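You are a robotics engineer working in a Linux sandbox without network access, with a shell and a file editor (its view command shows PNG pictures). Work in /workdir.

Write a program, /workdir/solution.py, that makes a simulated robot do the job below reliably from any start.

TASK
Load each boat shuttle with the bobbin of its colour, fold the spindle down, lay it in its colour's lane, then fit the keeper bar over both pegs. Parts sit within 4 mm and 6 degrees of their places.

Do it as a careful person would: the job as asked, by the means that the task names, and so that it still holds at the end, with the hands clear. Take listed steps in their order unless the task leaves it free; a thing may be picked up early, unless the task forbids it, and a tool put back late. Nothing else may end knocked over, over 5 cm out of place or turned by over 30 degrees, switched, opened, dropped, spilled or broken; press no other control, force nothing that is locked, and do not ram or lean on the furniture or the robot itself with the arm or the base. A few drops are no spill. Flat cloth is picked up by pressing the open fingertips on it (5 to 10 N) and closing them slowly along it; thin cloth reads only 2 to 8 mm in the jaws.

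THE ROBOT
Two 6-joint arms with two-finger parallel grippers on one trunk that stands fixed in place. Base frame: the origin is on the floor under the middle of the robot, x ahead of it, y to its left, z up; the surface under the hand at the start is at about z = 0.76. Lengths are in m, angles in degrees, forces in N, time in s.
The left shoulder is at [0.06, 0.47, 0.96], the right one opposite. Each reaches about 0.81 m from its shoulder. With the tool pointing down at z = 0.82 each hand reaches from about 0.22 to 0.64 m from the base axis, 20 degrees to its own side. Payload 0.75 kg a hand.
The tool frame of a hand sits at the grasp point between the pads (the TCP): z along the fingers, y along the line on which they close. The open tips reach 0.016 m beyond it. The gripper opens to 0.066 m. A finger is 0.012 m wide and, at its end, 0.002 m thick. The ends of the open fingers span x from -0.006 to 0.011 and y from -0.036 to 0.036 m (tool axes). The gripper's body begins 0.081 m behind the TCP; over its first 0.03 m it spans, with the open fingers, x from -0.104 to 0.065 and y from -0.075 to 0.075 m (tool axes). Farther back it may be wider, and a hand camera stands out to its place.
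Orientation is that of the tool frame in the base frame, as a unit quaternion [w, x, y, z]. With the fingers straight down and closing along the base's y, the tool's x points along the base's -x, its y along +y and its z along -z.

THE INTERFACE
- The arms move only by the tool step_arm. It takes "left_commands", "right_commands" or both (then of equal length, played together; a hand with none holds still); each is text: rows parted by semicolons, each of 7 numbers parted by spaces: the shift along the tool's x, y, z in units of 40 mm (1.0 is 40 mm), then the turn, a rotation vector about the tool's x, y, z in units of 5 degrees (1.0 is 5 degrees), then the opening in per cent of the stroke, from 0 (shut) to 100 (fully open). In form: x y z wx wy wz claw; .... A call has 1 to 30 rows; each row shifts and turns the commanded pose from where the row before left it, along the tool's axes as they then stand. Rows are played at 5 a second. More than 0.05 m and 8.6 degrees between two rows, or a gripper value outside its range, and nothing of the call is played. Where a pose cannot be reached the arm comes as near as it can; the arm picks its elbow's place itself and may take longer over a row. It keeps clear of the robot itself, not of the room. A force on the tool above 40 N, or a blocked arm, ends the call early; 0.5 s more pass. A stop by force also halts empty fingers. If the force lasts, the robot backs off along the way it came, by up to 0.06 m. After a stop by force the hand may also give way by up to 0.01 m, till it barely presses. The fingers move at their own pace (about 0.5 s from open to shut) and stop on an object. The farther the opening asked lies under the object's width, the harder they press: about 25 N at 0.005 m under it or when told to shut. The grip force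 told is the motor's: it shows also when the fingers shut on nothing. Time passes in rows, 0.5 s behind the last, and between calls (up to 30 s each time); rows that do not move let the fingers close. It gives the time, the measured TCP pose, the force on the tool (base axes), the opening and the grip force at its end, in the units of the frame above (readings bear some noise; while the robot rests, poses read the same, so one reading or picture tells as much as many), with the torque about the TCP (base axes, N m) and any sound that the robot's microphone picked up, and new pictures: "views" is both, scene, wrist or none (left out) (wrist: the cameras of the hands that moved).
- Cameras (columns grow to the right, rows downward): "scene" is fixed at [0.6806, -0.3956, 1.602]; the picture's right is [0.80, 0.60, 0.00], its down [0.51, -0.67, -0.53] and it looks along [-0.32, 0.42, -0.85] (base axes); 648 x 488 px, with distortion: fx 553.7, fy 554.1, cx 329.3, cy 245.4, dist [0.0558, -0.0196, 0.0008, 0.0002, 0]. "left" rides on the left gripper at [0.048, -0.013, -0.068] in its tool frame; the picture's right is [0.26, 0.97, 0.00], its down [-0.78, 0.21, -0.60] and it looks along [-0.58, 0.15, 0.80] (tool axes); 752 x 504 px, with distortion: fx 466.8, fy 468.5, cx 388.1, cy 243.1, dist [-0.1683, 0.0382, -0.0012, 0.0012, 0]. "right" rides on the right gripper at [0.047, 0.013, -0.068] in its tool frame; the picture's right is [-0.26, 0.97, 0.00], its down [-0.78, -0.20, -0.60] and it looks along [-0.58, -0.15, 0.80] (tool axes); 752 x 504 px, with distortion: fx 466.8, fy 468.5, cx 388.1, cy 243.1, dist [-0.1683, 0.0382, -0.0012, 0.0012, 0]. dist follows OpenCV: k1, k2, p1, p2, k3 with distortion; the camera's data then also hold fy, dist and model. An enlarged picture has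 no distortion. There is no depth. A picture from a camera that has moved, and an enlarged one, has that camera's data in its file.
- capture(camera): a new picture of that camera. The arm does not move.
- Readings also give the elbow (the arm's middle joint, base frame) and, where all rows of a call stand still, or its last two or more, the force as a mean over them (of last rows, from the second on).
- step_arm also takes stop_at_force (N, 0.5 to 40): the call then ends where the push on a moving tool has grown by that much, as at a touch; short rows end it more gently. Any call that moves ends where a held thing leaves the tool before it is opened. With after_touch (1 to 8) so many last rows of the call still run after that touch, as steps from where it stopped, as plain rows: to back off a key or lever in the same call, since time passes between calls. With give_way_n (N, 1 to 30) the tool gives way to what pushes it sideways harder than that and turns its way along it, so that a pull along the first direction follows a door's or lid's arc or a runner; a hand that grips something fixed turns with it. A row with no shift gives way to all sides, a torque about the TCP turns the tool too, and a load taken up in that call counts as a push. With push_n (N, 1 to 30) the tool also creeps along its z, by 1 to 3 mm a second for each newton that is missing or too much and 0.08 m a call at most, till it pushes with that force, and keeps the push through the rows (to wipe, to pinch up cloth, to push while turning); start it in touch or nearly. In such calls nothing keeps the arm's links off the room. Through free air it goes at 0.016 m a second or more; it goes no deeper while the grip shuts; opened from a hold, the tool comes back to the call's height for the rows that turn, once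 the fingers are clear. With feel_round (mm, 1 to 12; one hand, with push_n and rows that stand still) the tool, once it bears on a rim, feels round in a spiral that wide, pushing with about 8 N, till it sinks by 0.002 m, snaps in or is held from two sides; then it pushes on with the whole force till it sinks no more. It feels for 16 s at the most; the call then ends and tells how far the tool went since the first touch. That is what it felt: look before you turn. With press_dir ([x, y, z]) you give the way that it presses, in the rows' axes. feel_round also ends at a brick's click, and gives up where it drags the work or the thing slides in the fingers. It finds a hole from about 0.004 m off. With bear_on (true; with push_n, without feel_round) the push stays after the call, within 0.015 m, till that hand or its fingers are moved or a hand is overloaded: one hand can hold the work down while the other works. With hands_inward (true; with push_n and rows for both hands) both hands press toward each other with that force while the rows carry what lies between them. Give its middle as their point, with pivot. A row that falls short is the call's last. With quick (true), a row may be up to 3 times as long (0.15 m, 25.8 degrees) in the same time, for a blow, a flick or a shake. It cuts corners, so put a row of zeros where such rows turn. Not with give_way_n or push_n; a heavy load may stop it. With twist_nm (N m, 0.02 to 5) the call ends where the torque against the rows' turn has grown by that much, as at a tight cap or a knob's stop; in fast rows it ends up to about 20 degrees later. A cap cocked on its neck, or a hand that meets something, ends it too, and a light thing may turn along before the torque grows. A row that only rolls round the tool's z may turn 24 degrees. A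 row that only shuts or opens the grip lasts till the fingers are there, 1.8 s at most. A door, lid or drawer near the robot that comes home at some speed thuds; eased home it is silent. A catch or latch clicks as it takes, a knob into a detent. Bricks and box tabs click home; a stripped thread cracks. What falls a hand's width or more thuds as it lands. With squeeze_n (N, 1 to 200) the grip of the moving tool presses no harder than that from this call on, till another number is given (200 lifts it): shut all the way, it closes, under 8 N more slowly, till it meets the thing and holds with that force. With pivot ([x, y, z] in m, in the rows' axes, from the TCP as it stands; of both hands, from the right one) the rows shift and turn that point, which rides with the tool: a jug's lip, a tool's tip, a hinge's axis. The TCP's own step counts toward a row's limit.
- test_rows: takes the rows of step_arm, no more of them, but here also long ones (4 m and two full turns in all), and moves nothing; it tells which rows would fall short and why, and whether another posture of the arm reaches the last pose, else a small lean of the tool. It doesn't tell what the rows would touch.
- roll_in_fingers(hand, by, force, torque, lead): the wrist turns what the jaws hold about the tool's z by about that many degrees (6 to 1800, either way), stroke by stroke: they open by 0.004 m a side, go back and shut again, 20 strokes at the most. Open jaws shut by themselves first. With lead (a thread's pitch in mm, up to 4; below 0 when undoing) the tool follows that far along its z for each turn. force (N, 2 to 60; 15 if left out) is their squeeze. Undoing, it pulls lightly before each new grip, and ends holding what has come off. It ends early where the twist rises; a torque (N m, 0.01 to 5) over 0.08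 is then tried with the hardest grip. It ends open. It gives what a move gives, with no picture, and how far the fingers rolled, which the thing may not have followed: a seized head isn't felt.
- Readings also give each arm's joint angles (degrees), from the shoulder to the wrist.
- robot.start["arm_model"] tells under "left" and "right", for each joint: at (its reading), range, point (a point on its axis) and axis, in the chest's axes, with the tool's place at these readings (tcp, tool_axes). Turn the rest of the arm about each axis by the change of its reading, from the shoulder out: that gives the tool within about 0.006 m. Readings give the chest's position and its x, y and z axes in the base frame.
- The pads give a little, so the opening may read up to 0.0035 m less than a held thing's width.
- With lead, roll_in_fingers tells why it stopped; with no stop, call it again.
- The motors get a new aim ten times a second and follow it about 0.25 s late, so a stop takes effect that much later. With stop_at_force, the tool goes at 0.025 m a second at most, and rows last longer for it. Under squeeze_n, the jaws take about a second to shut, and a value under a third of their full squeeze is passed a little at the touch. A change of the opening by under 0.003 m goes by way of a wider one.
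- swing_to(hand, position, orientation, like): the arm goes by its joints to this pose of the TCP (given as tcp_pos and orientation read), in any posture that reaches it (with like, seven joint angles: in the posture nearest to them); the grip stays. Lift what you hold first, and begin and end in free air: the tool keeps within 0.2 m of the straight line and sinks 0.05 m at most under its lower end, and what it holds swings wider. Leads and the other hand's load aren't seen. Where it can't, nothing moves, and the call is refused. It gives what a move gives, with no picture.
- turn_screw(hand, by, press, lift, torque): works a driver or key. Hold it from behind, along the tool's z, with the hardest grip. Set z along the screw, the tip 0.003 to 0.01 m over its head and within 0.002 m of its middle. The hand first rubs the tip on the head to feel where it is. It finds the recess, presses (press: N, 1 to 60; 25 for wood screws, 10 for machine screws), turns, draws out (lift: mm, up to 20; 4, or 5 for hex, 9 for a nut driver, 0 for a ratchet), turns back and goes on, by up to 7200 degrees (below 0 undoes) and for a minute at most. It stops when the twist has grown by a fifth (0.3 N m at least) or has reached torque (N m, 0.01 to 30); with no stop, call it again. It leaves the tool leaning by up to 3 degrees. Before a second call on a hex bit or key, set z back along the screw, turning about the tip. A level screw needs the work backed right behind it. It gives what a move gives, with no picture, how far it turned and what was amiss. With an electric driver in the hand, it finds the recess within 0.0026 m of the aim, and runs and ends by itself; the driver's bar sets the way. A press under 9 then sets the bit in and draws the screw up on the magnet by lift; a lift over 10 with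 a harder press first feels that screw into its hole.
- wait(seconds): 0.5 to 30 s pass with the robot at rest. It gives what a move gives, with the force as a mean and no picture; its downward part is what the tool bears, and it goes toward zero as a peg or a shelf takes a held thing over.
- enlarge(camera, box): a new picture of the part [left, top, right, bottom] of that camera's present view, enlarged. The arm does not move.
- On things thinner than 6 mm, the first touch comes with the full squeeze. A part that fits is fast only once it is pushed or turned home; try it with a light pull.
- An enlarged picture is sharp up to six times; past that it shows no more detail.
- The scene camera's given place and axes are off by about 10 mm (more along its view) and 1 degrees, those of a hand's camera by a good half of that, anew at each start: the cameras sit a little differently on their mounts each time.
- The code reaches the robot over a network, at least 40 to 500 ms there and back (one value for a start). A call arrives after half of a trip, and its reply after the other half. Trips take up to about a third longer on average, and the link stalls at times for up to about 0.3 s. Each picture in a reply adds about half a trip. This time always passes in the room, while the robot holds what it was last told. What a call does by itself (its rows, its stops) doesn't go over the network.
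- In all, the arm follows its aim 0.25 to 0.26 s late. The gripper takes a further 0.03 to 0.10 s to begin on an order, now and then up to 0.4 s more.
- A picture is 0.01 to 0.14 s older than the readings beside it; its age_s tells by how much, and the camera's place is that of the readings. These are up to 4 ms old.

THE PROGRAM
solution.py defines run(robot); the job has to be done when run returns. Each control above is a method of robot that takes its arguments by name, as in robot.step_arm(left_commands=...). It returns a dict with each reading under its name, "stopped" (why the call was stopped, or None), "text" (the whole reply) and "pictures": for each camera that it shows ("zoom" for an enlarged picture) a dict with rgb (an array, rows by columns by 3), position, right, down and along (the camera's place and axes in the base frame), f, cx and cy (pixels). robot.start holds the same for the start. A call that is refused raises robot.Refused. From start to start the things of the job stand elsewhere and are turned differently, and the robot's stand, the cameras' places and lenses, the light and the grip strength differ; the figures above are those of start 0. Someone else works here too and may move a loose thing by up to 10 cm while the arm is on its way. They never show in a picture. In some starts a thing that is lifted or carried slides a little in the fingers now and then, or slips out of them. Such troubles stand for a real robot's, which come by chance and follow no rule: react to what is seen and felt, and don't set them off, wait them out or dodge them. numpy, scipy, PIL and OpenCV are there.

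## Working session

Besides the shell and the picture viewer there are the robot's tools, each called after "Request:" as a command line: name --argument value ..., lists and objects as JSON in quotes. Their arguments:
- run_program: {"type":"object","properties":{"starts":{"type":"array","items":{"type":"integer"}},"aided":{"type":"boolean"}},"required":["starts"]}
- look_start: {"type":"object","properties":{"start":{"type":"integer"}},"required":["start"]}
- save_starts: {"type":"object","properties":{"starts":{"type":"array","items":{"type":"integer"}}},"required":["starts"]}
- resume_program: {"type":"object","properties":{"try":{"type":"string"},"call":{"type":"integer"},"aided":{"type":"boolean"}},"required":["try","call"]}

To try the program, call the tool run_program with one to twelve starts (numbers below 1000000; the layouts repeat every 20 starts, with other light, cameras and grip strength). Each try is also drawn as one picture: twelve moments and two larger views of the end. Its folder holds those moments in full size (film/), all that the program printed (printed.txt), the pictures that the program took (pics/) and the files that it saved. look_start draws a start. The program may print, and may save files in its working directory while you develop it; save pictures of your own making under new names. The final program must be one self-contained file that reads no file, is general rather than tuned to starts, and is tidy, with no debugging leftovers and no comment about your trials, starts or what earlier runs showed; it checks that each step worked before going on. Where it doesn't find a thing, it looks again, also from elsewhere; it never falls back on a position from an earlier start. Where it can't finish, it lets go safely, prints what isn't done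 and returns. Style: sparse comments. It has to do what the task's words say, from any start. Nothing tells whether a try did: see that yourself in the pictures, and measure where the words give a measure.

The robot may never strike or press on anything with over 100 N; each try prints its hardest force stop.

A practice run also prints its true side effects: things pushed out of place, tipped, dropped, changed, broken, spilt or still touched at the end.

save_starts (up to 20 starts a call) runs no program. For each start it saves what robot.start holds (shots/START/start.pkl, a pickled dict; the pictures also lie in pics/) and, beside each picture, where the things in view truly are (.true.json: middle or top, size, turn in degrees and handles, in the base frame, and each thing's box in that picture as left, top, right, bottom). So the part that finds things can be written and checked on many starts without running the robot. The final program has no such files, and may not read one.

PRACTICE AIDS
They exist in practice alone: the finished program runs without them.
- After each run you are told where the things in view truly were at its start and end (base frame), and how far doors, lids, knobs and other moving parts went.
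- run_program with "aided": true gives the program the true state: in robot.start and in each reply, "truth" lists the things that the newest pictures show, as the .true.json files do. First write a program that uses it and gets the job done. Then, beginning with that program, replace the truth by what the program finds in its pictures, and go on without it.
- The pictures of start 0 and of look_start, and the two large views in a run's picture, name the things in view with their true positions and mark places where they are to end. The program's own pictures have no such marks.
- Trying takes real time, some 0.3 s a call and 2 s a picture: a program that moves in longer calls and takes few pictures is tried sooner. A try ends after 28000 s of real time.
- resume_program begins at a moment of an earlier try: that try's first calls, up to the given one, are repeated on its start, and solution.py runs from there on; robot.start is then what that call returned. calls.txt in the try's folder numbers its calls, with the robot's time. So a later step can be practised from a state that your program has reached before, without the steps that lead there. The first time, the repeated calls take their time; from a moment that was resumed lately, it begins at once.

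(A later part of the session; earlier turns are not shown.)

```bash
cd /workdir; ls; ls dev runs; wc -l dev/p*.py; cat mk.sh
```

```text
__pycache__
dev
dev_backup_009
mk.sh
pics
runs
shots
solution.py
start0
tmp
v
dev:
all.py
arm1.py
arm2.py
arm3.py
cal1.py
cal2.py
ctl.py
dbg.py
ed.py
fing.pkl
fing.py
fing2.py
fit1.pkl
fit2.pkl
geo.pkl
hsv.py
lag1.py
lib.py
load.py
mont.py
mv.py
mv2.py
off.py
off1.py
off2.py
old1
p1_base.py
p2_parts.py
p3_view.py
p4_arm.py
p5_world.py
p6_plan.py
p7_job.py
p8_steps.py
plot.py
rect.py
replay.py
sm.sh
t1.py
t2.py
t3.py
t4.py
t5.py
x1.py
x2.py
x3.py
x4.py
xlib.py

runs:
002_start0
003_start0
003_start5
003_start9
004_start0
005_start0
006_start0
007_start0
008_start0
009_start0
009_start5
010_start1
010_start10
010_start17
010_start2
010_start3
010_start4
010_start6
010_start7
  177 dev/p1_base.py
  306 dev/p2_parts.py
  173 dev/p3_view.py
  259 dev/p4_arm.py
  151 dev/p5_world.py
   46 dev/p6_plan.py
  270 dev/p7_job.py
  213 dev/p8_steps.py
   15 dev/plot.py
 1610 total
#!/bin/sh
# mk.sh [final]
cd /workdir
if [ "$1" = final ]; then cat dev/p[0-9]_*.py | grep -v '^ *note(' > solution.py; else cat dev/p[0-9]_*.py dev/dbg.py $1 > solution.py; fi
python3 -m py_compile solution.py && wc -l solution.py
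```

```bash
cd /workdir; cat dev/p1_base.py dev/p2_parts.py
```

```text
"""Loads three boat shuttles, lays them in their lanes and fits the keeper bar.

One Kalman filter holds the calibration of arms and cameras and the pose of every
part. It is fed by fitting the parts' edges to the pictures.
"""
import itertools
from collections import Counter
from contextlib import suppress

import cv2
import numpy as np
from scipy.linalg import block_diag
from scipy.ndimage import gaussian_filter1d
from scipy.spatial.transform import Rotation

MM = 1e-3
DEG = np.pi / 180
TABLE = 0.76
TRIES = 6
X, Y, Z = np.eye(3)
DICE = np.random.default_rng(0)


class Setback(Exception):
    """A step did not work."""


# ---------------------------------------------------------------- geometry

def turn(vector):
    return cv2.Rodrigues(np.asarray(vector, float))[0]


def turn_vector(rotation):
    return Rotation.from_matrix(rotation).as_rotvec()


def frame(position=(0, 0, 0), rotation=np.eye(3)):
    pose = np.eye(4)
    pose[:3, :3], pose[:3, 3] = rotation, position
    return pose


def shift(x=0.0, y=0.0, z=0.0):
    return frame(np.array([x, y, z]) * MM)


def spin(vector):
    return frame(rotation=turn(vector))


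def twists(sixes):
    """Poses reached by screw motions, each given as shift and turn."""
    shifts, turns = sixes[:, :3], sixes[:, 3:]
    angles = length(turns)[:, None] + 1e-4
    swept = np.cross(turns, shifts)
    poses = np.tile(np.eye(4), (len(sixes), 1, 1))
    poses[:, :3, :3] = Rotation.from_rotvec(turns).as_matrix()
    poses[:, :3, 3] = (shifts + swept * (1 - np.cos(angles)) / angles ** 2
                       + np.cross(turns, swept) * (angles - np.sin(angles)) / angles ** 3)
    return poses


def twist(six):
    return twists(six[None])[0]


def untwist(pose):
    turns = turn_vector(pose[:3, :3])
    swept = np.cross(turns, pose[:3, 3])
    return np.r_[pose[:3, 3] - swept / 2 + np.cross(turns, swept) / 12, turns]


def inverse(pose):
    return frame(-pose[:3, :3].T @ pose[:3, 3], pose[:3, :3].T)


def adjoint(pose):
    rotation = pose[:3, :3]
    return np.block([[rotation, np.cross(pose[:3, 3], rotation.T).T], [np.zeros((3, 3)), rotation]])


def carry(pose, points):
    return np.asarray(points) @ pose[:3, :3].T + pose[:3, 3]


def gap(goal, pose):
    """Shift and turn, in the base axes, that lead from pose to goal."""
    return np.r_[goal[:3, 3] - pose[:3, 3], turn_vector(goal[:3, :3] @ pose[:3, :3].T)]


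def raised(pose, height):
    return shift(z=height) @ pose


def length(vectors):
    return np.linalg.norm(vectors, axis=-1)


def unit(vectors):
    return vectors / (length(vectors)[..., None] + 1e-12)


def heading(vector):
    return np.arctan2(vector[1], vector[0])


def pointing(azimuth, tilt=0.0):
    """Tool axes for fingers that point down and lean by tilt towards the azimuth."""
    return spin(Z * azimuth) @ spin(-Y * tilt) @ spin(Y * np.pi)


def doubt(shifts, turns):
    """Covariance of a pose from its spreads in mm and degrees."""
    return np.diag(np.r_[np.ones(3) * shifts * MM, np.ones(3) * turns * DEG] ** 2)


def ramp(values, zero, one):
    return np.clip((values - zero) / (one - zero), 0, 1)


# ---------------------------------------------------------------- convex solids of eight corners

FACES = [(0, 1, 2), (4, 5, 6), (0, 1, 4), (2, 3, 6), (0, 2, 4), (1, 3, 5)]


def wedge(low, high):
    """Solid between two level rectangles, each (x0, x1, y0, y1, z) in mm."""
    return np.array([(end[i], end[2 + j], end[4]) for i in (0, 1) for j in (0, 1) for end in (low, high)]) * MM


def block(x0, x1, y0, y1, z0, z1):
    return wedge((x0, x1, y0, y1, z0), (x0, x1, y0, y1, z1))


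def taper(x0, half0, x1, half1, height):
    return np.array([(x, side * half, z) for x, half in ((x0, half0), (x1, half1)) for side in (-1, 1) for z in (0, height)]) * MM


def post(x, radius, z0, z1):
    return block(x - radius, x + radius, -radius, radius, z0, z1)


def planes(solids):
    a, b, c = np.moveaxis(solids[:, FACES], 2, 0)
    normals = unit(np.cross(b - a, c - a))
    normals *= np.sign(np.sum((a - solids.mean(1, keepdims=True)) * normals, -1, keepdims=True))
    return normals, np.sum(normals * a, -1)


def skin(solids, step=9 * MM):
    """Points all over the surfaces of the solids."""
    points = []
    for solid in solids:
        marks = [np.linspace(0, 1, int(length(solid[k] - solid[0]) / step) + 2) for k in (4, 2, 1)]
        grid = np.array(list(itertools.product(*marks)))
        grid = grid[((grid == 0) | (grid == 1)).any(1)]
        shares = [np.where(corner, grid, 1 - grid).prod(1) for corner in itertools.product((0, 1), repeat=3)]
        points.append(np.transpose(shares) @ solid)
    return np.concatenate(points)


def room(points, solids):
    """Least distance of the points from the solids; below zero if one is inside."""
    normals, offsets = planes(solids)
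    heights = (points @ normals.reshape(-1, 3).T - offsets.ravel()).reshape(len(points), len(solids), 6)
    return heights.max(2).min(initial=1.0)


def hidden(eye, points, solids):
    normals, offsets = planes(solids)
    rays = points - eye
    rates = (rays @ normals.reshape(-1, 3).T).reshape(len(points), len(solids), 6) + 1e-12
    meets = (offsets - normals @ eye) / rates
    enters = np.where(rates < 0, meets, 0).max(2)
    leaves = np.minimum(np.where(rates > 0, meets, 1).min(2), 1 - MM / length(rays)[:, None])
    return (enters < leaves).any(1)


# ---------------------------------------------------------------- the filter

class Belief:
    """Joint covariance of all estimated frames."""

    def __init__(self):
        self.nodes = []
        self.covariance = np.zeros((0, 0))

    def enrol(self, node, spread):
        self.nodes.append(node)
        self.covariance = block_diag(self.covariance, spread)
        return slice(len(self.covariance) - 6, len(self.covariance))

    def relation(self, node, origin):
        """Pose of node seen from origin, and its change (in node's axes) with the state."""
        if origin is None:
            return node.pose, adjoint(inverse(node.pose)) @ node.sway()
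        return inverse(origin.pose) @ node.pose, adjoint(inverse(node.pose)) @ (node.sway() - origin.sway())

    def spread(self, node, origin):
        change = self.relation(node, origin)[1]
        return change @ self.covariance @ change.T

    def surprise(self, node, origin, seen, weight):
        expected, change = self.relation(node, origin)
        rows, miss = weight @ change, weight @ untwist(inverse(expected) @ seen)
        return miss @ np.linalg.solve(rows @ self.covariance @ rows.T + np.eye(6), miss)

    def observe(self, node, origin, seen, weight):
        """Iterated update with a measured pose; weight is the root of its information."""
        total = np.zeros(len(self.covariance))
        for _ in range(3):
            expected, change = self.relation(node, origin)
            rows, miss = weight @ change, weight @ untwist(inverse(expected) @ seen)
            gain = np.linalg.solve(rows @ self.covariance @ rows.T + np.eye(6), rows @ self.covariance).T
            step = gain @ (miss + rows @ total) - total
            total += step
            for other in self.nodes:
                other.correct(step[other.slot])
        kept = np.eye(len(total)) - gain @ rows
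        self.covariance = kept @ self.covariance @ kept.T + gain @ gain.T + np.diag((0.04 * total) ** 2)


class Node:
    """A frame whose place on its parent is estimated."""

    def __init__(self, belief, spread, parent=None, local=np.eye(4)):
        self.belief, self.parent, self.local = belief, parent, local
        self.slot = belief.enrol(self, spread)

    @property
    def pose(self):
        return self.local if self.parent is None else self.parent.pose @ self.local

    def sway(self):
        """Twist of this frame, in the base axes, per unit of each state."""
        change = np.zeros((6, len(self.belief.covariance))) if self.parent is None else self.parent.sway()
        change[:, self.slot] += self.own_sway()
        return change

    def own_sway(self):
        return adjoint(self.pose)

    def correct(self, error):
        self.local = self.local @ twist(error)

    def loosen(self, spread):
        self.belief.covariance[self.slot, self.slot] += spread

    def reset(self, parent, local, spread):
        self.parent, self.local = parent, local
        self.belief.covariance[self.slot] = self.belief.covariance[:, self.slot] = 0
        self.loosen(spread)

    def attach(self, parent, spread):
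        """From now on the frame rides on parent."""
        mapping = np.eye(len(self.belief.covariance))
        self.local, mapping[self.slot] = self.belief.relation(self, parent)
        self.belief.covariance = mapping @ self.belief.covariance @ mapping.T
        self.parent = parent
        self.loosen(spread)

    def rides_on(self, node):
        return self is node or self.parent is not None and self.parent.rides_on(node)


# ---------------------------------------------------------------- the parts, in mm from the bottom centre

COLOURS = ("yellow", "teal", "purple")
HALF_TURNS = (np.eye(4), spin(Z * np.pi))
CONTRASTS = {"teal": (-1, .5, .5), "purple": (.4, -1, .6), "yellow": (.3, .7, -1),
             "dark": (-.33, -.34, -.33), "white": (.1, .1, .8), "any": (0, 0, 0)}


def ring(x, z, radius, count=24):
    angles = np.arange(count) * 2 * np.pi / count
    normals = np.c_[np.cos(angles), np.sin(angles), np.zeros(count)]
    return np.array([x, 0, z]) + radius * normals, normals, np.cross(Z, normals)


def border(centre, half_x, half_y, step=5, corner=2):
    points, normals = [], []
    for normal, distance, half in ((X, half_x, half_y), (-X, half_x, half_y), (Y, half_y, half_x), (-Y, half_y, half_x)):
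        count = max(1, round(2 * (half - corner) / step))
        places = ((np.arange(count) + 0.5) / count * 2 - 1) * (half - corner)
        points.append(centre + normal * distance + np.outer(places, np.cross(Z, normal)))
        normals.append(np.tile(normal, (count, 1)))
    normals = np.concatenate(normals)
    return np.concatenate(points), normals, np.cross(Z, normals)


def flanks(x, radius, z0, z1, count, eye):
    """Outline of an upright rod as seen from the eye."""
    towards = (eye - X * x) * (1, 1, 0)
    share = min(radius / length(towards), 0.99)
    sides = [side * np.cross(Z, unit(towards)) * np.sqrt(1 - share ** 2) + unit(towards) * share for side in (1, -1)]
    normals = np.repeat(sides, count, 0)
    heights = np.tile(np.linspace(z0, z1, count), 2)
    return X * x + np.outer(heights, Z) + radius * normals, normals, np.tile(Z, (2 * count, 1))


def facing(edge, eye):
    return np.sum(unit(eye - edge[0]) * edge[1], 1)


def lattice(xs, ys, zs):
    return np.array(list(itertools.product(xs, ys, zs)), float)


def pinch(x, depth, azimuth, tilt):
    """Grasp whose fingertips reach down to the given height on the part's middle line."""
    return shift(x, 0, depth + 6 * abs(np.sin(tilt * DEG))) @ pointing(azimuth * DEG, tilt * DEG) @ shift(z=-16)


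class Part(Node):
    """edges(eye) yields (edge, what is stronger inside it, which of its points show);
    probes() yields (points, tint, weight), where a weight below zero asks for another tint;
    grasps() yields (penalty, tool pose); play is the covariance of a move that goes unnoticed."""
    rests = ((np.eye(4), 0),)
    flips = (np.eye(4),)
    round = False
    free_play = doubt((6, 6, 2), (2, 1, 4))

    def __init__(self, belief, colour=None):
        super().__init__(belief, doubt(0, 0))
        self.colour, self.found, self.missed = colour, False, False
        self.name = f"{colour or ''} {type(self).__name__.lower()}".strip()
        self.skin = skin(self.solids)
        self.play = self.free_play
        self.edge_count = sum(np.broadcast_to(shown, len(edge[0])).sum() for edge, _, shown in self.edges(np.array([99, 200, 600])))

    def without_spin(self, pose, like):
        """A round part has no turn about its axis, so that is taken from like."""
        if not self.round:
            return pose
        least = Rotation.align_vectors([pose[:3, 2]], [like[:3, 2]])[0].as_matrix()
        return frame(pose[:3, 3], least @ like[:3, :3])


class Shuttle(Part):
    solids = np.array([block(-61, 51, 14.5, 18, 0, 26), block(-61, 51, -18, -14.5, 0, 26), block(-70, -61, -18, 18, 0, 26),
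                       block(51, 70, -18, 18, 0, 26), taper(70, 18, 95, 5, 26), taper(-95, 5, -70, 18, 26)])
    rests = ((np.eye(4), 0), (np.eye(4), 15))
    flips = HALF_TURNS
    hinge = shift(-52, 0, 16)
    width, opening = 36, 48

    def grasps(self):
        for x, tilt, azimuth in itertools.product((0, -26, 26), (0, -10, 10, -20, 20, -28), (0, 180)):
            yield abs(tilt) / 3 + abs(x) / 8, pinch(x, 11, azimuth, tilt)

    def edges(self, eye):
        for x in (-74, 74):
            yield ring(x, 26.4, 8.1), self.colour, True
        yield border((-5.05, 0, 26), 55.25, 14), "dark", True
        xs = np.r_[np.arange(2, 55, 6), 66, 75, 83, 91]
        widths = np.r_[np.full(9, 17.9), 17.5, 15.05, 11.3, 6]
        slopes = np.r_[np.zeros(9), .16, .37, .56, .72]
        for end, side in itertools.product((1, -1), repeat=2):
            normals = unit(np.c_[end * slopes, np.full(len(xs), side), 0 * xs])
            edge = np.c_[end * xs, side * widths, np.full(len(xs), 26)], normals, np.cross(Z, normals)
            yield edge, "any", facing(edge, eye) < -0.03

    def probes(self):
        for x in (-74, 74):
            yield np.r_[ring(x, 26, 2, 2)[0], ring(x, 26, 5.5, 6)[0]], self.colour, 1
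            yield ring(x, 26, 11, 8)[0], self.colour, -0.7
        yield np.r_[lattice((-88, -63, 57, 88), (0,), (26,)), lattice((-45, -15, 15, 45), (-16, 16), (26,))], "wood", 0.7


class Spindle(Part):
    """Its frame lies in the hinge, with z along the rod."""
    solids = np.array([post(0, 2, 10, 98)])
    free_play = doubt(0.05, (0.05, 12, 0.05))
    tip, collar = 98, 12

    @property
    def angle(self):
        """Degrees from upright; 90 is folded down."""
        return turn_vector(self.local[:3, :3])[1] / DEG

    def seats(self):
        return [shift(z=self.collar) @ spin(Z * azimuth * DEG) for azimuth in range(0, 360, 20)]

    def set_angle(self, angle, spread):
        self.reset(self.parent, Shuttle.hinge @ spin(Y * angle * DEG), doubt(0.05, (0.05, spread, 0.05)))

    def edges(self, eye):
        yield flanks(0, 1.95, 18, 90, 16, eye), "any", True


class Bobbin(Part):
    solids = np.array([post(0, 10, 0, 84)])
    rests = ((np.eye(4), 10), (spin(Y * np.pi / 2), 10.5), (spin(Y * np.pi / 2), 25))
    round = True
    free_play = doubt(4, (4, 4, 0))
    reversal = shift(z=84) @ spin(Y * np.pi)
    width, opening = 20, 44

    def grasps(self):
        """Near either end, with the fingers slanting towards the other."""
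        for tilt, azimuth, short in itertools.product((20, 30, 40, 50, 60, 70), range(0, 360, 20), (4, 10)):
            grasp = shift(z=62) @ pointing(azimuth * DEG, tilt * DEG) @ shift(z=-short)
            for end in (np.eye(4), self.reversal):
                yield (tilt - 20) / 4 + short - 4, end @ grasp

    def edges(self, eye):
        yield flanks(0, 10.2, 8, 76, 18, eye), self.colour, True
        for end, outwards in ((0, -1), (84, 1)):
            slant = unit(eye - Z * end)[2] * outwards
            rim, neck = ring(0, end - 0.15 * outwards, 10.3, 32), ring(0, end - 3.65 * outwards, 10.2, 32)
            front = facing(rim, eye)
            if slant > 0.15:
                yield rim, "white", front < -0.1
                yield neck, "not " + self.colour, front > 0.15
            else:
                yield neck, self.colour, front > 0.15
            if slant > 0.6:
                yield ring(0, end - 1.55 * outwards, 2.9, 12), "dark", True

    def probes(self):
        yield lattice((7,), (-6.5, 0, 6.5), (10, 25, 42, 59, 72)), self.colour, 1
        yield lattice((0,), (-14, 14), (10, 25, 42, 59, 74)), self.colour, -0.8
        yield np.r_[lattice((-5, 5), (-5, 5), (84,)), lattice((11,), (-3, 3), (-3,))], self.colour, -1
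        yield lattice((-5, 5), (-5, 5), (84,)), "white", 0.8


class Rack(Part):
    lanes = {"purple": -56, "yellow": 0, "teal": 56}
    pegs = (-97, 97)
    free_play = doubt((6, 6, 0.5), (0.3, 0.3, 3))
    floor, top, shoulder, pin = 10, 17, 39, 59
    solids = np.array([block(-110, 110, -104, 104, 0, 16.5)]
                      + [post(x, *size) for x in pegs for size in ((8, 17, 39), (4, 39, 59))])

    def lane_seats(self, colour):
        return [shift(self.lanes[colour], 0, self.floor) @ spin(Z * np.pi / 2) @ half for half in HALF_TURNS]

    def bar_seats(self):
        return [shift(z=self.shoulder) @ half for half in HALF_TURNS]

    def edges(self, eye):
        for colour, x in self.lanes.items():
            for y in (-100.5, 100.5):
                yield border((x, y, 17.3), 18, 2.5), colour, True
            rim = border((x, 0, 17), 19, 96.2, 8, 4)
            yield rim, "dark", facing(rim, eye) < -0.2
            felt, normals, tangents = border((x, 0, 10.3), 15.9, 93.1, 8, 5)
            covered = np.sum((eye - felt) * normals, 1) * 6.7 / max(eye[2] - 10.3, 1) - 3.1
            yield (felt - normals * np.maximum(covered, 0)[:, None], normals, tangents), colour, True
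        outline = border((0, 0, 17), 110, 104, 8, 7)
        yield outline, "any", facing(outline, eye) < -0.03
        for x in self.pegs:
            yield flanks(x, 7.9, 20, 36, 4, eye), "any", True
            yield flanks(x, 3.9, 44, 55, 4, eye), "any", True

    def probes(self):
        for colour, x in self.lanes.items():
            yield lattice((x - 9, x + 9), (-85, -40, 0, 40, 85), (12,)), colour, 1
            yield lattice((x - 13, x + 13), (-100.5, 100.5), (17,)), colour, 1
            yield np.r_[lattice((x - 23, x + 23), (-80, 80), (17,)), lattice((x,), (-108, 108), (17,))], colour, -1
        yield lattice((-104, -82, -28, 28, 82, 104), (-97, -45, 45, 97), (17,)), "wood", 0.7


class Bar(Part):
    solids = np.array([block(-110, 110, -10, 10, 0, 14)])
    rests = ((np.eye(4), 0), (np.eye(4), 36))
    width, opening = 20, 40

    def grasps(self):
        for x, tilt, azimuth in itertools.product((0, -25, 25, -50, 50), (0, -10, 10, -20, 20, -28), (0, 180)):
            yield abs(tilt) / 3 + abs(x) / 3, pinch(x, 3, azimuth, tilt)

    def edges(self, eye):
        for x in Rack.pegs:
            yield ring(x, 14, 4.9, 16), "any", not isinstance(self.parent, Rack)
        top, bottom = border((0, 0, 13.8), 110, 10, 5, 4), border((0, 0, 0.2), 110, 10, 14, 4)
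        yield top, "any", True
        yield bottom, "any", facing(bottom, eye) > 0.15

    def probes(self):
        yield np.r_[lattice(range(-84, 85, 28), (-6, 6), (14,)), lattice((-106, 106), (-4, 4), (14,))], "brown", 1
        yield np.r_[lattice(range(-96, 97, 32), (-19, 19), (7,)), lattice((-119, 119), (-4, 4), (7,))], "brown", -1
```

```bash
cd /workdir; cat dev/p3_view.py dev/p4_arm.py
```

```text
# ---------------------------------------------------------------- pictures

TINTS = ("teal", "purple", "yellow", "wood", "brown", "white")


def camera_pose(picture):
    axes = np.transpose([picture["right"], picture["down"], picture["along"]])
    return frame(picture["position"], Rotation.from_matrix(axes).as_matrix())


def tint_maps(rgb):
    """How well each pixel has each of the TINTS, from -1 to 1."""
    hue, saturation, value = cv2.split(cv2.cvtColor(cv2.GaussianBlur(rgb, (0, 0), 0.8), cv2.COLOR_RGB2HSV))
    lit = ramp(value, 0.04, 0.1)

    def tint(hues, saturations):
        return np.interp(hue, hues, (0, 1, 1, 0)) * np.interp(saturation, saturations, (0, 1, 1, 0)) * lit

    maps = (tint((155, 167, 192, 205), (.14, .26, 1, 2)),
            tint((275, 292, 330, 345), (.12, .22, 1, 2)),
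            tint((37, 43, 60, 70), (.36, .5, 1, 2)),
            tint((24, 30, 50, 60), (.05, .13, .55, .7)) * ramp(value, .15, .3),
            tint((5, 14, 28, 33), (.18, .3, 1, 2)),
            ramp(saturation, .25, .15) * ramp(value, .35, .5))
    return np.array([cv2.GaussianBlur(2 * m - 1, (0, 0), 1) for m in maps], np.float32)


class View:
    """A picture. Poses are given in its camera's frame."""

    def __init__(self, picture, camera, arm_solids):
        self.rgb = picture["rgb"].astype(np.float32) / 255
        self.camera = camera
        self.focal = np.array([picture["f"], picture.get("fy", picture["f"])])
        self.centre = np.array([picture["cx"], picture["cy"]])
        self.distortion = picture.get("dist", np.zeros(5))
        self.size = np.array(self.rgb.shape[1::-1])
        self.tints = tint_maps(self.rgb)
        pixels = lattice(range(0, self.size[0], 12), range(0, self.size[1], 12), (0,))[:, :2]
        rays = carry(camera.pose, self.rays(pixels) * 3)
        covered = hidden(camera.pose[:3, 3], rays, arm_solids).reshape(-1, -(-self.size[1] // 12)).T
        self.tints *= 1 - cv2.resize(covered.astype(np.float32), self.size)

    def project(self, points):
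        k1, k2, p1, p2, _ = self.distortion
        x, y = (np.clip(points[..., k] / np.maximum(points[..., 2], MM), -1.5, 1.5) for k in (0, 1))
        r = x * x + y * y
        gain = 1 + r * (k1 + r * k2)
        return np.stack([x * gain + 2 * p1 * x * y + p2 * (r + 2 * x * x),
                         y * gain + 2 * p2 * x * y + p1 * (r + 2 * y * y)], -1) * self.focal + self.centre

    def rays(self, pixels):
        rays = np.c_[(pixels - self.centre) / self.focal, np.ones(len(pixels))]
        for _ in range(6):
            rays[:, :2] += (pixels - self.project(rays)) / self.focal
        return rays

    def shows(self, points):
        pixels = self.project(points)
        return (points[:, 2] > 20 * MM) & (pixels > 4).all(1) & (pixels < self.size - 5).all(1)

    def likeness(self, part, poses):
        """How well the tints in the picture agree with the part at each pose, up to 1."""
        groups = list(part.probes())
        points = np.concatenate([g[0] for g in groups]) * MM
        tints = np.concatenate([[TINTS.index(g[1])] * len(g[0]) for g in groups])
        weights = np.concatenate([[g[2]] * len(g[0]) for g in groups])
        axes, origins = poses[:, :3, :3], poses[:, :3, 3]
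        if part.round:
            side = unit(np.cross(origins, axes[:, :, 2]))
            axes = np.stack([np.cross(side, axes[:, :, 2]), side, axes[:, :, 2]], 2)
        pixels = np.rint(self.project(points @ axes.transpose(0, 2, 1) + origins[:, None])).astype(int)
        inside = np.clip(pixels, 0, self.size - 1)
        values = self.tints[tints, inside[..., 1], inside[..., 0]] * (inside == pixels).all(2)
        return values @ weights / np.abs(weights).sum()

    def sift(self, part, poses, spread, count):
        """The likeliest few distinct poses, after climbing from the best of those given."""
        poses = poses[np.argsort(-self.likeness(part, poses))[:60]]
        for scale in (1, 0.6, 0.35, 0.2):
            steps = DICE.multivariate_normal(np.zeros(6), spread * scale ** 2, (len(poses), 40))
            steps[:, 0] = 0
            trials = poses[:, None] @ twists(steps.reshape(-1, 6)).reshape(len(poses), -1, 4, 4)
            scores = self.likeness(part, trials.reshape(-1, 4, 4)).reshape(len(poses), -1)
            poses = trials[np.arange(len(poses)), scores.argmax(1)]
        chosen = []
        for pose in poses[np.argsort(-scores.max(1))]:
            if all(length(pose[:3, 3] - other[:3, 3]) > 6 * MM for other in chosen):
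                chosen.append(pose)
        return chosen[:count]

    def scatter(self, part, count=12000):
        """Resting poses that put some probe of the part on some pixel of that probe's tint."""
        groups = [g for g in part.probes() if g[2] == 1]
        eye, poses = self.camera.pose[:3, 3], [np.zeros((0, 4, 4))]
        for (points, tint, _), (rest, height) in itertools.product(groups, part.rests):
            pixels = np.argwhere(self.tints[TINTS.index(tint)] > 0)[:, ::-1]
            if len(pixels):
                share = count * 3 // (len(groups) * len(part.rests))
                rays = self.rays(DICE.choice(pixels, share)) @ self.camera.pose[:3, :3].T
                trials = twists(np.outer(DICE.uniform(-np.pi, np.pi, share), np.r_[0, 0, 0, Z])) @ rest
                offsets = np.einsum("nij,nj->ni", trials[:, :3, :3], DICE.choice(points, share) * MM)
                depths = (TABLE + height * MM + offsets[:, 2] - eye[2]) / np.minimum(rays[:, 2], -1e-6)
                trials[:, :3, 3] = eye + rays * depths[:, None] - offsets
                poses.append(trials[(np.abs(trials[:, :2, 3] - (0.48, 0.1)) < (0.24, 0.62)).all(1)])
        return inverse(self.camera.pose) @ np.concatenate(poses)

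    def outline(self, part, pose, solids):
        """Points, normals, tangents and contrasts of the part's edges that show."""
        rows = []
        for edge, contrast, shown in part.edges(inverse(pose)[:3, 3] / MM):
            weights = np.array(CONTRASTS[contrast.split()[-1]]) * (-1 if " " in contrast else 1)
            rows.append(np.c_[edge[0] * MM, edge[1], edge[2], np.tile(weights, (len(edge[0]), 1))][
                np.broadcast_to(shown, len(edge[0]))])
        rows = np.concatenate(rows)
        points = carry(pose, rows[:, :3])
        return np.split(rows[self.shows(points) & ~hidden(np.zeros(3), points, solids)], 4, 1)

    def trace(self, pose, outline, reach):
        """Looks across each edge point for the real edge: its place, its normal and whether it is there."""
        points, normals, tangents, contrasts = outline
        pixels = self.project(carry(pose, points))
        along = unit(self.project(carry(pose, points + 1e-4 * tangents)) - pixels)
        across = along[:, ::-1] * (1, -1)
        across *= np.sign(np.sum((self.project(carry(pose, points + 1e-4 * normals)) - pixels) * across, 1))[:, None]
        steps = np.arange(-reach - 3, reach + 3.01, 0.5)
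        grid = (pixels[:, None, None] + steps[:, None, None] * across[:, None, None]
                + np.arange(-2, 3)[:, None] * along[:, None, None]).astype(np.float32)
        samples = cv2.remap(self.rgb, grid.reshape(len(points), -1, 2), None, cv2.INTER_CUBIC,
                            borderMode=cv2.BORDER_REPLICATE)
        slopes = -2 * gaussian_filter1d(samples.reshape(*grid.shape[:3], 3).mean(2), 1.6, axis=1, order=1)
        strength = np.where(contrasts.any(1)[:, None], np.sum(slopes * contrasts[:, None], 2), 0.58 * length(slopes))
        peaks = (strength >= np.roll(strength, 1, 1)) & (strength > np.roll(strength, -1, 1)) & (np.abs(steps) <= reach)
        best = np.where(peaks, strength * np.exp(-0.8 * (steps / reach) ** 2), -1).argmax(1).clip(1, len(steps) - 2)
        before, peak, after = (strength[np.arange(len(points)), best + k] for k in (-1, 0, 1))
        offsets = steps[best] + 0.25 * (before - after) / np.minimum(before - 2 * peak + after, -1e-9)
        return pixels + offsets[:, None] * across, across, peaks[np.arange(len(points)), best] & (peak > 0.01)

    def fit(self, part, guess, spread, solids):
        """Pulls the part's edges onto those in the picture."""
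        error, prior = np.zeros(6), np.linalg.inv(spread)
        scale = self.focal[0] * MM / max(length(guess[:3, 3]), 0.08)
        for reach in np.maximum(np.array([4, 3, 2, 1.2, 0.7, 0.7]) * scale, [4, 4, 3, 2.5, 2, 2]):
            pose = guess @ twist(error)
            outline = self.outline(part, pose, solids)
            points = outline[0]
            if len(points) < 16:
                return Sighting(pose)
            pixels, across, there = self.trace(pose, outline, reach)
            for _ in range(3):
                pose = guess @ twist(error)
                misses = np.sum((pixels - self.project(carry(pose, points + 1e-5 * np.r_[[0 * X], np.eye(3)][:, None])))
                                * across, 2)
                pulls = (misses[0] - misses[1:]).T / 1e-5
                change = np.c_[pulls, np.cross(points, pulls)]
                weights = there / (1 + (misses[0] / (0.25 * reach)) ** 2) / (0.25 * reach) ** 2 * min(1, 40 / len(points))
                information = change.T @ (change * weights[:, None])
                error += np.linalg.solve(information + prior, change.T @ (weights * misses[0]) - prior @ error)
        hits = there & (np.abs(misses[0]) < 0.35 * reach)
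        return Sighting(guess @ twist(error), information, hits.sum(), len(hits))


class Sighting:
    """A fitted pose, with how many of the part's edge points were met."""

    def __init__(self, pose, information=np.zeros((6, 6)), hits=0, points=0):
        self.pose, self.hits, self.points = pose, hits, points
        self.share, self.score = hits / max(points, 1), hits - points / 2
        floor = doubt(0.12, 0.06) + block_diag(np.outer(*[inverse(pose)[:3, 3] * 0.002] * 2), np.zeros((3, 3)))
        values, vectors = np.linalg.eigh(np.linalg.solve(np.eye(6) + information @ floor, information))
        self.weight = np.sqrt(np.maximum(values, 0))[:, None] * vectors.T


# ---------------------------------------------------------------- arms

JOINTS = [0, 1, 3, 4, 5, 6]
OPEN = 66


class Linkage(Node):
    """An arm's six joints. Its state is their zero offsets."""

    def __init__(self, belief, model, chest):
        super().__init__(belief, np.diag((np.array([1, 1, 1, 3, 3, 3]) * DEG) ** 2), Node(belief, doubt(9, 0.05)))
        self.zero = np.radians(model["at"])[JOINTS]
        self.limits = np.radians(model["range"])[JOINTS]
        self.axes = unit(np.array(model["axis"])[JOINTS])
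        self.pivots = np.array(model["point"])[JOINTS] + chest
        self.end = frame(model["tcp"] + chest, Rotation.from_matrix(np.transpose(model["tool_axes"])).as_matrix())
        self.offsets, self.angles = np.zeros(6), self.zero
        self.correct(np.zeros(6))

    def chain(self, angles):
        """Tool pose, joint axes and joint places of the ideal arm."""
        pose, axes, pivots = np.eye(4), [], []
        for axis, pivot, angle in zip(self.axes, self.pivots, angles - self.zero):
            axes.append(pose[:3, :3] @ axis)
            pivots.append(carry(pose, pivot))
            rotation = turn(axis * angle)
            pose = pose @ frame(pivot - rotation @ pivot, rotation)
        return pose @ self.end, np.array(axes), np.array(pivots)

    def jacobian(self, angles):
        pose, axes, pivots = self.chain(angles)
        return pose, np.r_[np.cross(axes, pose[:3, 3] - pivots).T, axes.T]

    def screws(self, angles):
        _, axes, pivots = self.chain(angles)
        return np.r_[np.cross(pivots, axes).T, axes.T]

    def own_sway(self):
        return adjoint(self.parent.pose) @ self.screws(self.angles + self.offsets)

    def correct(self, error):
        self.offsets = self.offsets + error
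        self.local = self.chain(self.angles + self.offsets)[0]

    def read(self, angles, tool):
        """Takes the joint readings, refined by the finer reading of the tool's pose."""
        pose, jacobian = self.jacobian(angles)
        trust = np.r_[[1 / (0.07 * MM)] * 3, [1 / (0.05 * DEG)] * 3]
        rows = np.r_[jacobian * trust[:, None], np.eye(6) / (0.04 * DEG)]
        self.angles = angles + np.linalg.lstsq(rows, np.r_[gap(tool, pose) * trust, np.zeros(6)], rcond=None)[0]
        self.correct(np.zeros(6))

    def tool_at(self, angles):
        return self.parent.pose @ self.chain(angles + self.offsets)[0]

    def solve(self, goal, angles):
        """Joint readings that put the real tool at the goal, or None."""
        goal, angles = inverse(self.parent.pose) @ goal, angles + self.offsets
        for _ in range(20):
            pose, jacobian = self.jacobian(angles)
            error = gap(goal, pose)
            if np.abs(error).max() < 1e-5:
                angles = (angles - self.offsets + np.pi) % (2 * np.pi) - np.pi
                return angles if self.slack(angles) > 0 else None
            step = np.linalg.solve(jacobian.T @ jacobian + 1e-5 * np.eye(6), jacobian.T @ error)
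            angles = angles + step / max(1, np.abs(step).max() / 0.5)
        return None

    def slack(self, angles):
        """How far the posture is from joint limits, a straight elbow and a straight wrist."""
        return min((angles - self.limits[:, 0]).min() - 4 * DEG, (self.limits[:, 1] - angles).min() - 4 * DEG,
                   angles[2] - 24 * DEG, angles[4] - 14 * DEG)


class Lag:
    """How far each joint trails its aim: a rigid drift of the commanded pose, friction and sag."""

    def __init__(self, linkage):
        self.linkage = linkage
        self.state = np.r_[np.zeros(6), .3, .65, .46, .2, .2, .3, 0, 0, -.2, 0, 0, 0] * DEG
        self.covariance = np.diag((np.repeat([0, 0.12, 0.25], 6) * DEG) ** 2)
        self.upset(0.5)

    def upset(self, degrees):
        screws = self.linkage.screws(self.linkage.angles) * degrees * DEG
        self.covariance[:6, :6] += screws @ screws.T

    def terms(self, angles, ways):
        return np.c_[np.linalg.inv(self.linkage.screws(angles)), np.diag(ways), np.eye(6)]

    def lead(self, angles, ways=np.zeros(6)):
        return self.terms(angles, ways) @ self.state

    def learn(self, aim, ways):
        self.covariance += np.diag((np.repeat([0, 0.04, 0.07], 6) * DEG) ** 2)
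        self.upset(0.02)
        rows = self.terms(self.linkage.angles, ways)[ways != 0]
        misses = np.clip((aim - self.linkage.angles)[ways != 0] - rows @ self.state, -2 * DEG, 2 * DEG)
        noise = np.eye(len(rows)) * (0.15 * DEG) ** 2
        gain = np.linalg.solve(rows @ self.covariance @ rows.T + noise, rows @ self.covariance).T
        self.state += gain @ misses
        self.covariance -= gain @ rows @ self.covariance


def finger_solids(opening):
    y = opening / 2
    finger = np.array([wedge((-13, 15, y, y + 14, -14), (-6, 7, y, y + 2, 16)),
                       wedge((-26, 27, y, y + 30, -62), (-13, 15, y, y + 14, -14)),
                       block(12, 32, y, y + 34, -62, -35)])
    return np.r_[finger, finger * (1, -1, 1)]


def link_solid(start, end, radius):
    axes = Rotation.align_vectors([end - start], [Z])[0].as_matrix()
    return carry(frame(start, axes), post(0, radius, 0, length(end - start) / MM))


class Arm:
    def __init__(self, robot, belief, side):
        self.robot, self.side, start = robot, side, robot.start
        self.linkage = Linkage(belief, start["arm_model"][side], np.array(start["chest position"]))
        self.tool = Node(belief, doubt(0, 0), self.linkage)
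        self.read(start)
        mount = inverse(self.tool.pose) @ camera_pose(start["pictures"][side])
        self.camera = Node(belief, doubt(7, 0.7), self.tool, mount)
        y = mount[1, 3] / MM
        self.body = np.array([block(38, 72, y - 17, y + 17, -86, -52), block(-35, 65, -75, 75, -135, -81),
                              block(-104, -35, -40, 40, -170, -95), block(-45, 45, -45, 45, -245, -135)])
        self.home = self.aim = self.angles
        self.lag = Lag(self.linkage)
        self.claw = 100

    @property
    def angles(self):
        return self.linkage.angles

    def read(self, reply):
        self.reply = reply
        axes = Rotation.from_quat(np.roll(reply[self.side + "_orientation"], -1)).as_matrix()
        self.linkage.read(np.radians(reply[self.side + "_joint angles"])[JOINTS], frame(reply[self.side + "_tcp_pos"], axes))
        self.tool.reset(self.linkage, np.eye(4), doubt(0.15, 0.04))
        self.opening = reply[self.side + "_grip_width"] / MM

    def solids(self, angles=None, opening=None):
        """Six solids for the fingers, four for the hand and two for the arm, in the base frame."""
        angles = self.angles if angles is None else angles
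        tool, _, pivots = self.linkage.chain(angles + self.linkage.offsets)
        hand = carry(tool, np.r_[finger_solids(self.opening if opening is None else opening), self.body])
        links = [link_solid(pivots[2], pivots[4], 40), link_solid(pivots[1], pivots[2], 45)]
        return carry(self.linkage.parent.pose, np.r_[hand, links])

    def line(self, goals, angles=None):
        """Postures along straight lines through the tool poses, or None."""
        path = [self.angles if angles is None else angles]
        for goal in goals:
            start = self.linkage.tool_at(path[-1])
            way = gap(goal, start)
            count = int(max(length(way[:3]) / (15 * MM), length(way[3:]) / (5 * DEG))) + 1
            for share in np.arange(1, count + 1) / count:
                pose = frame(start[:3, 3] + share * way[:3], turn(share * way[3:]) @ start[:3, :3])
                angles = self.linkage.solve(pose, path[-1])
                if angles is None or np.abs(angles - path[-1]).max() > 25 * DEG:
                    return None
                path.append(angles)
        return path

    def posture(self, goal):
        """Joint readings for the goal with the elbow up and the wrist bent down, or None."""
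        wrist = carry(goal, (0, 0, -0.2)) - self.linkage.pivots[1]
        if length(wrist) > 0.62:
            return None
        seed = self.home + np.r_[(heading(wrist) - heading(self.linkage.end[:3, 3] - self.linkage.pivots[1]))
                                 * np.sign(self.linkage.axes[0, 2]), np.zeros(5)]
        seed[5] += untwist(inverse(self.linkage.tool_at(seed)) @ goal)[5] * np.sign(self.linkage.axes[5] @ self.linkage.end[:3, 2])
        return self.linkage.solve(goal, seed)

    def paced(self, path, pace):
        """The path in rows of at most pace mm, with a gentle start and end."""
        poses = [self.linkage.chain(angles)[0] for angles in path]
        steps = [max(length(gap(b, a)[:3]) / (pace * MM), length(gap(b, a)[3:]) / (pace * 0.2 * DEG),
                     np.abs(qb - qa).max() / (pace * 0.2 * DEG))
                 for a, b, qa, qb in zip(poses, poses[1:], path, path[1:])]
        marks = np.r_[0, np.cumsum(steps)]
        speeds = np.ones(int(marks[-1] + 1.5))
        speeds[[0, -1]] = 0.5
        times = np.cumsum(speeds) / speeds.sum() * marks[-1]
        return np.transpose([np.interp(times, marks, joint) for joint in np.transpose(path)])

    def follow(self, path, pace=32, free=True):
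        """Moves along the postures. Each joint is led by its lag, which is learnt in free air."""
        aims, last, ways = [], self.angles, np.zeros(6)
        for angles in self.paced(path, pace):
            moving = np.abs(angles - last) > 0.05 * DEG
            ways, last = np.where(moving, np.sign(angles - last), ways), np.where(moving, angles, last)
            aims.append(angles + self.lag.lead(angles, ways))
        self.play(aims)
        if free and ways.any():
            self.lag.learn(self.aim, ways)

    def play(self, aims, views="none"):
        steps, last = [], self.aim
        for aim in aims:
            way = gap(self.linkage.chain(aim)[0], self.linkage.chain(last)[0])
            count = int(max(length(way[:3]) / (44 * MM), length(way[3:]) / (7.5 * DEG))) + 1
            steps += list(np.linspace(last, aim, count + 1)[1:])
            last = aim
        for first in range(0, len(steps), 30):
            batch = steps[first:first + 30]
            poses = [self.linkage.chain(angles)[0] for angles in [self.aim, *batch]]
            rows = [gap(inverse(a) @ b, np.eye(4)) / np.repeat([40 * MM, 5 * DEG], 3) for a, b in zip(poses, poses[1:])]
            text = ";".join(" ".join(f"{value:.5f}" for value in (*row, self.claw)) for row in rows)
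            self.read(self.robot.step_arm(**{self.side + "_commands": text}, views=views))
            self.aim = batch[-1]
            if self.reply["stopped"]:
                self.aim = self.angles + self.lag.lead(self.angles)
                self.lag.upset(1)
                raise Setback(f"the {self.side} arm stopped: {self.reply['stopped']}")

    def go(self, *goals, pace=20, free=True):
        path = self.line(goals)
        if path is None:
            raise Setback(f"the {self.side} arm cannot reach")
        self.follow(path, pace, free)

    def creep(self, goal, points, free=True):
        """A short move that takes the points to their places and leaves the jerky wrist joints at rest."""
        angles, used, weights = self.angles.copy(), [0, 1, 2, 5][:2 + len(points)], (1, 1, 0.2)
        for _ in range(3):
            _, axes, pivots = self.linkage.chain(angles + self.linkage.offsets)
            places = carry(self.linkage.tool_at(angles), points)
            change = np.cross(axes[used, None], places - pivots[used, None]) * weights
            wanted = (carry(goal, points) - places) * weights
            angles[used] += np.linalg.lstsq(change.reshape(len(used), -1).T, wanted.ravel(), rcond=None)[0]
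        self.follow([self.angles, angles], 5, free)

    def miss(self, goal, points):
        """Offsets, in mm, of points that ride on the tool from where they would be at the goal."""
        return (carry(self.tool.pose, points) - carry(goal, points)) / MM

    def settle(self, goal, tolerance, points=((0, 0, 0),), tries=5):
        """Nudges till the points are within tolerance (mm) across, and nearly so in height."""
        for _ in range(tries):
            misses = self.miss(goal, points)
            if length(gap(goal, self.tool.pose)[3:]) > 2.5 * DEG or length(misses).max() > 10:
                self.go(goal)
            elif length(misses[:, :2]).max() > tolerance or abs(misses[:, 2].mean()) > 1.3 * tolerance:
                self.creep(goal, points)
            else:
                return

    def open_to(self, opening):
        """The fingers go to this opening (mm) with the next move."""
        self.claw = np.clip(100 * opening / OPEN, 0, 100)

    def grip(self, opening):
        self.open_to(opening)
        self.play([self.aim] * 2)
```

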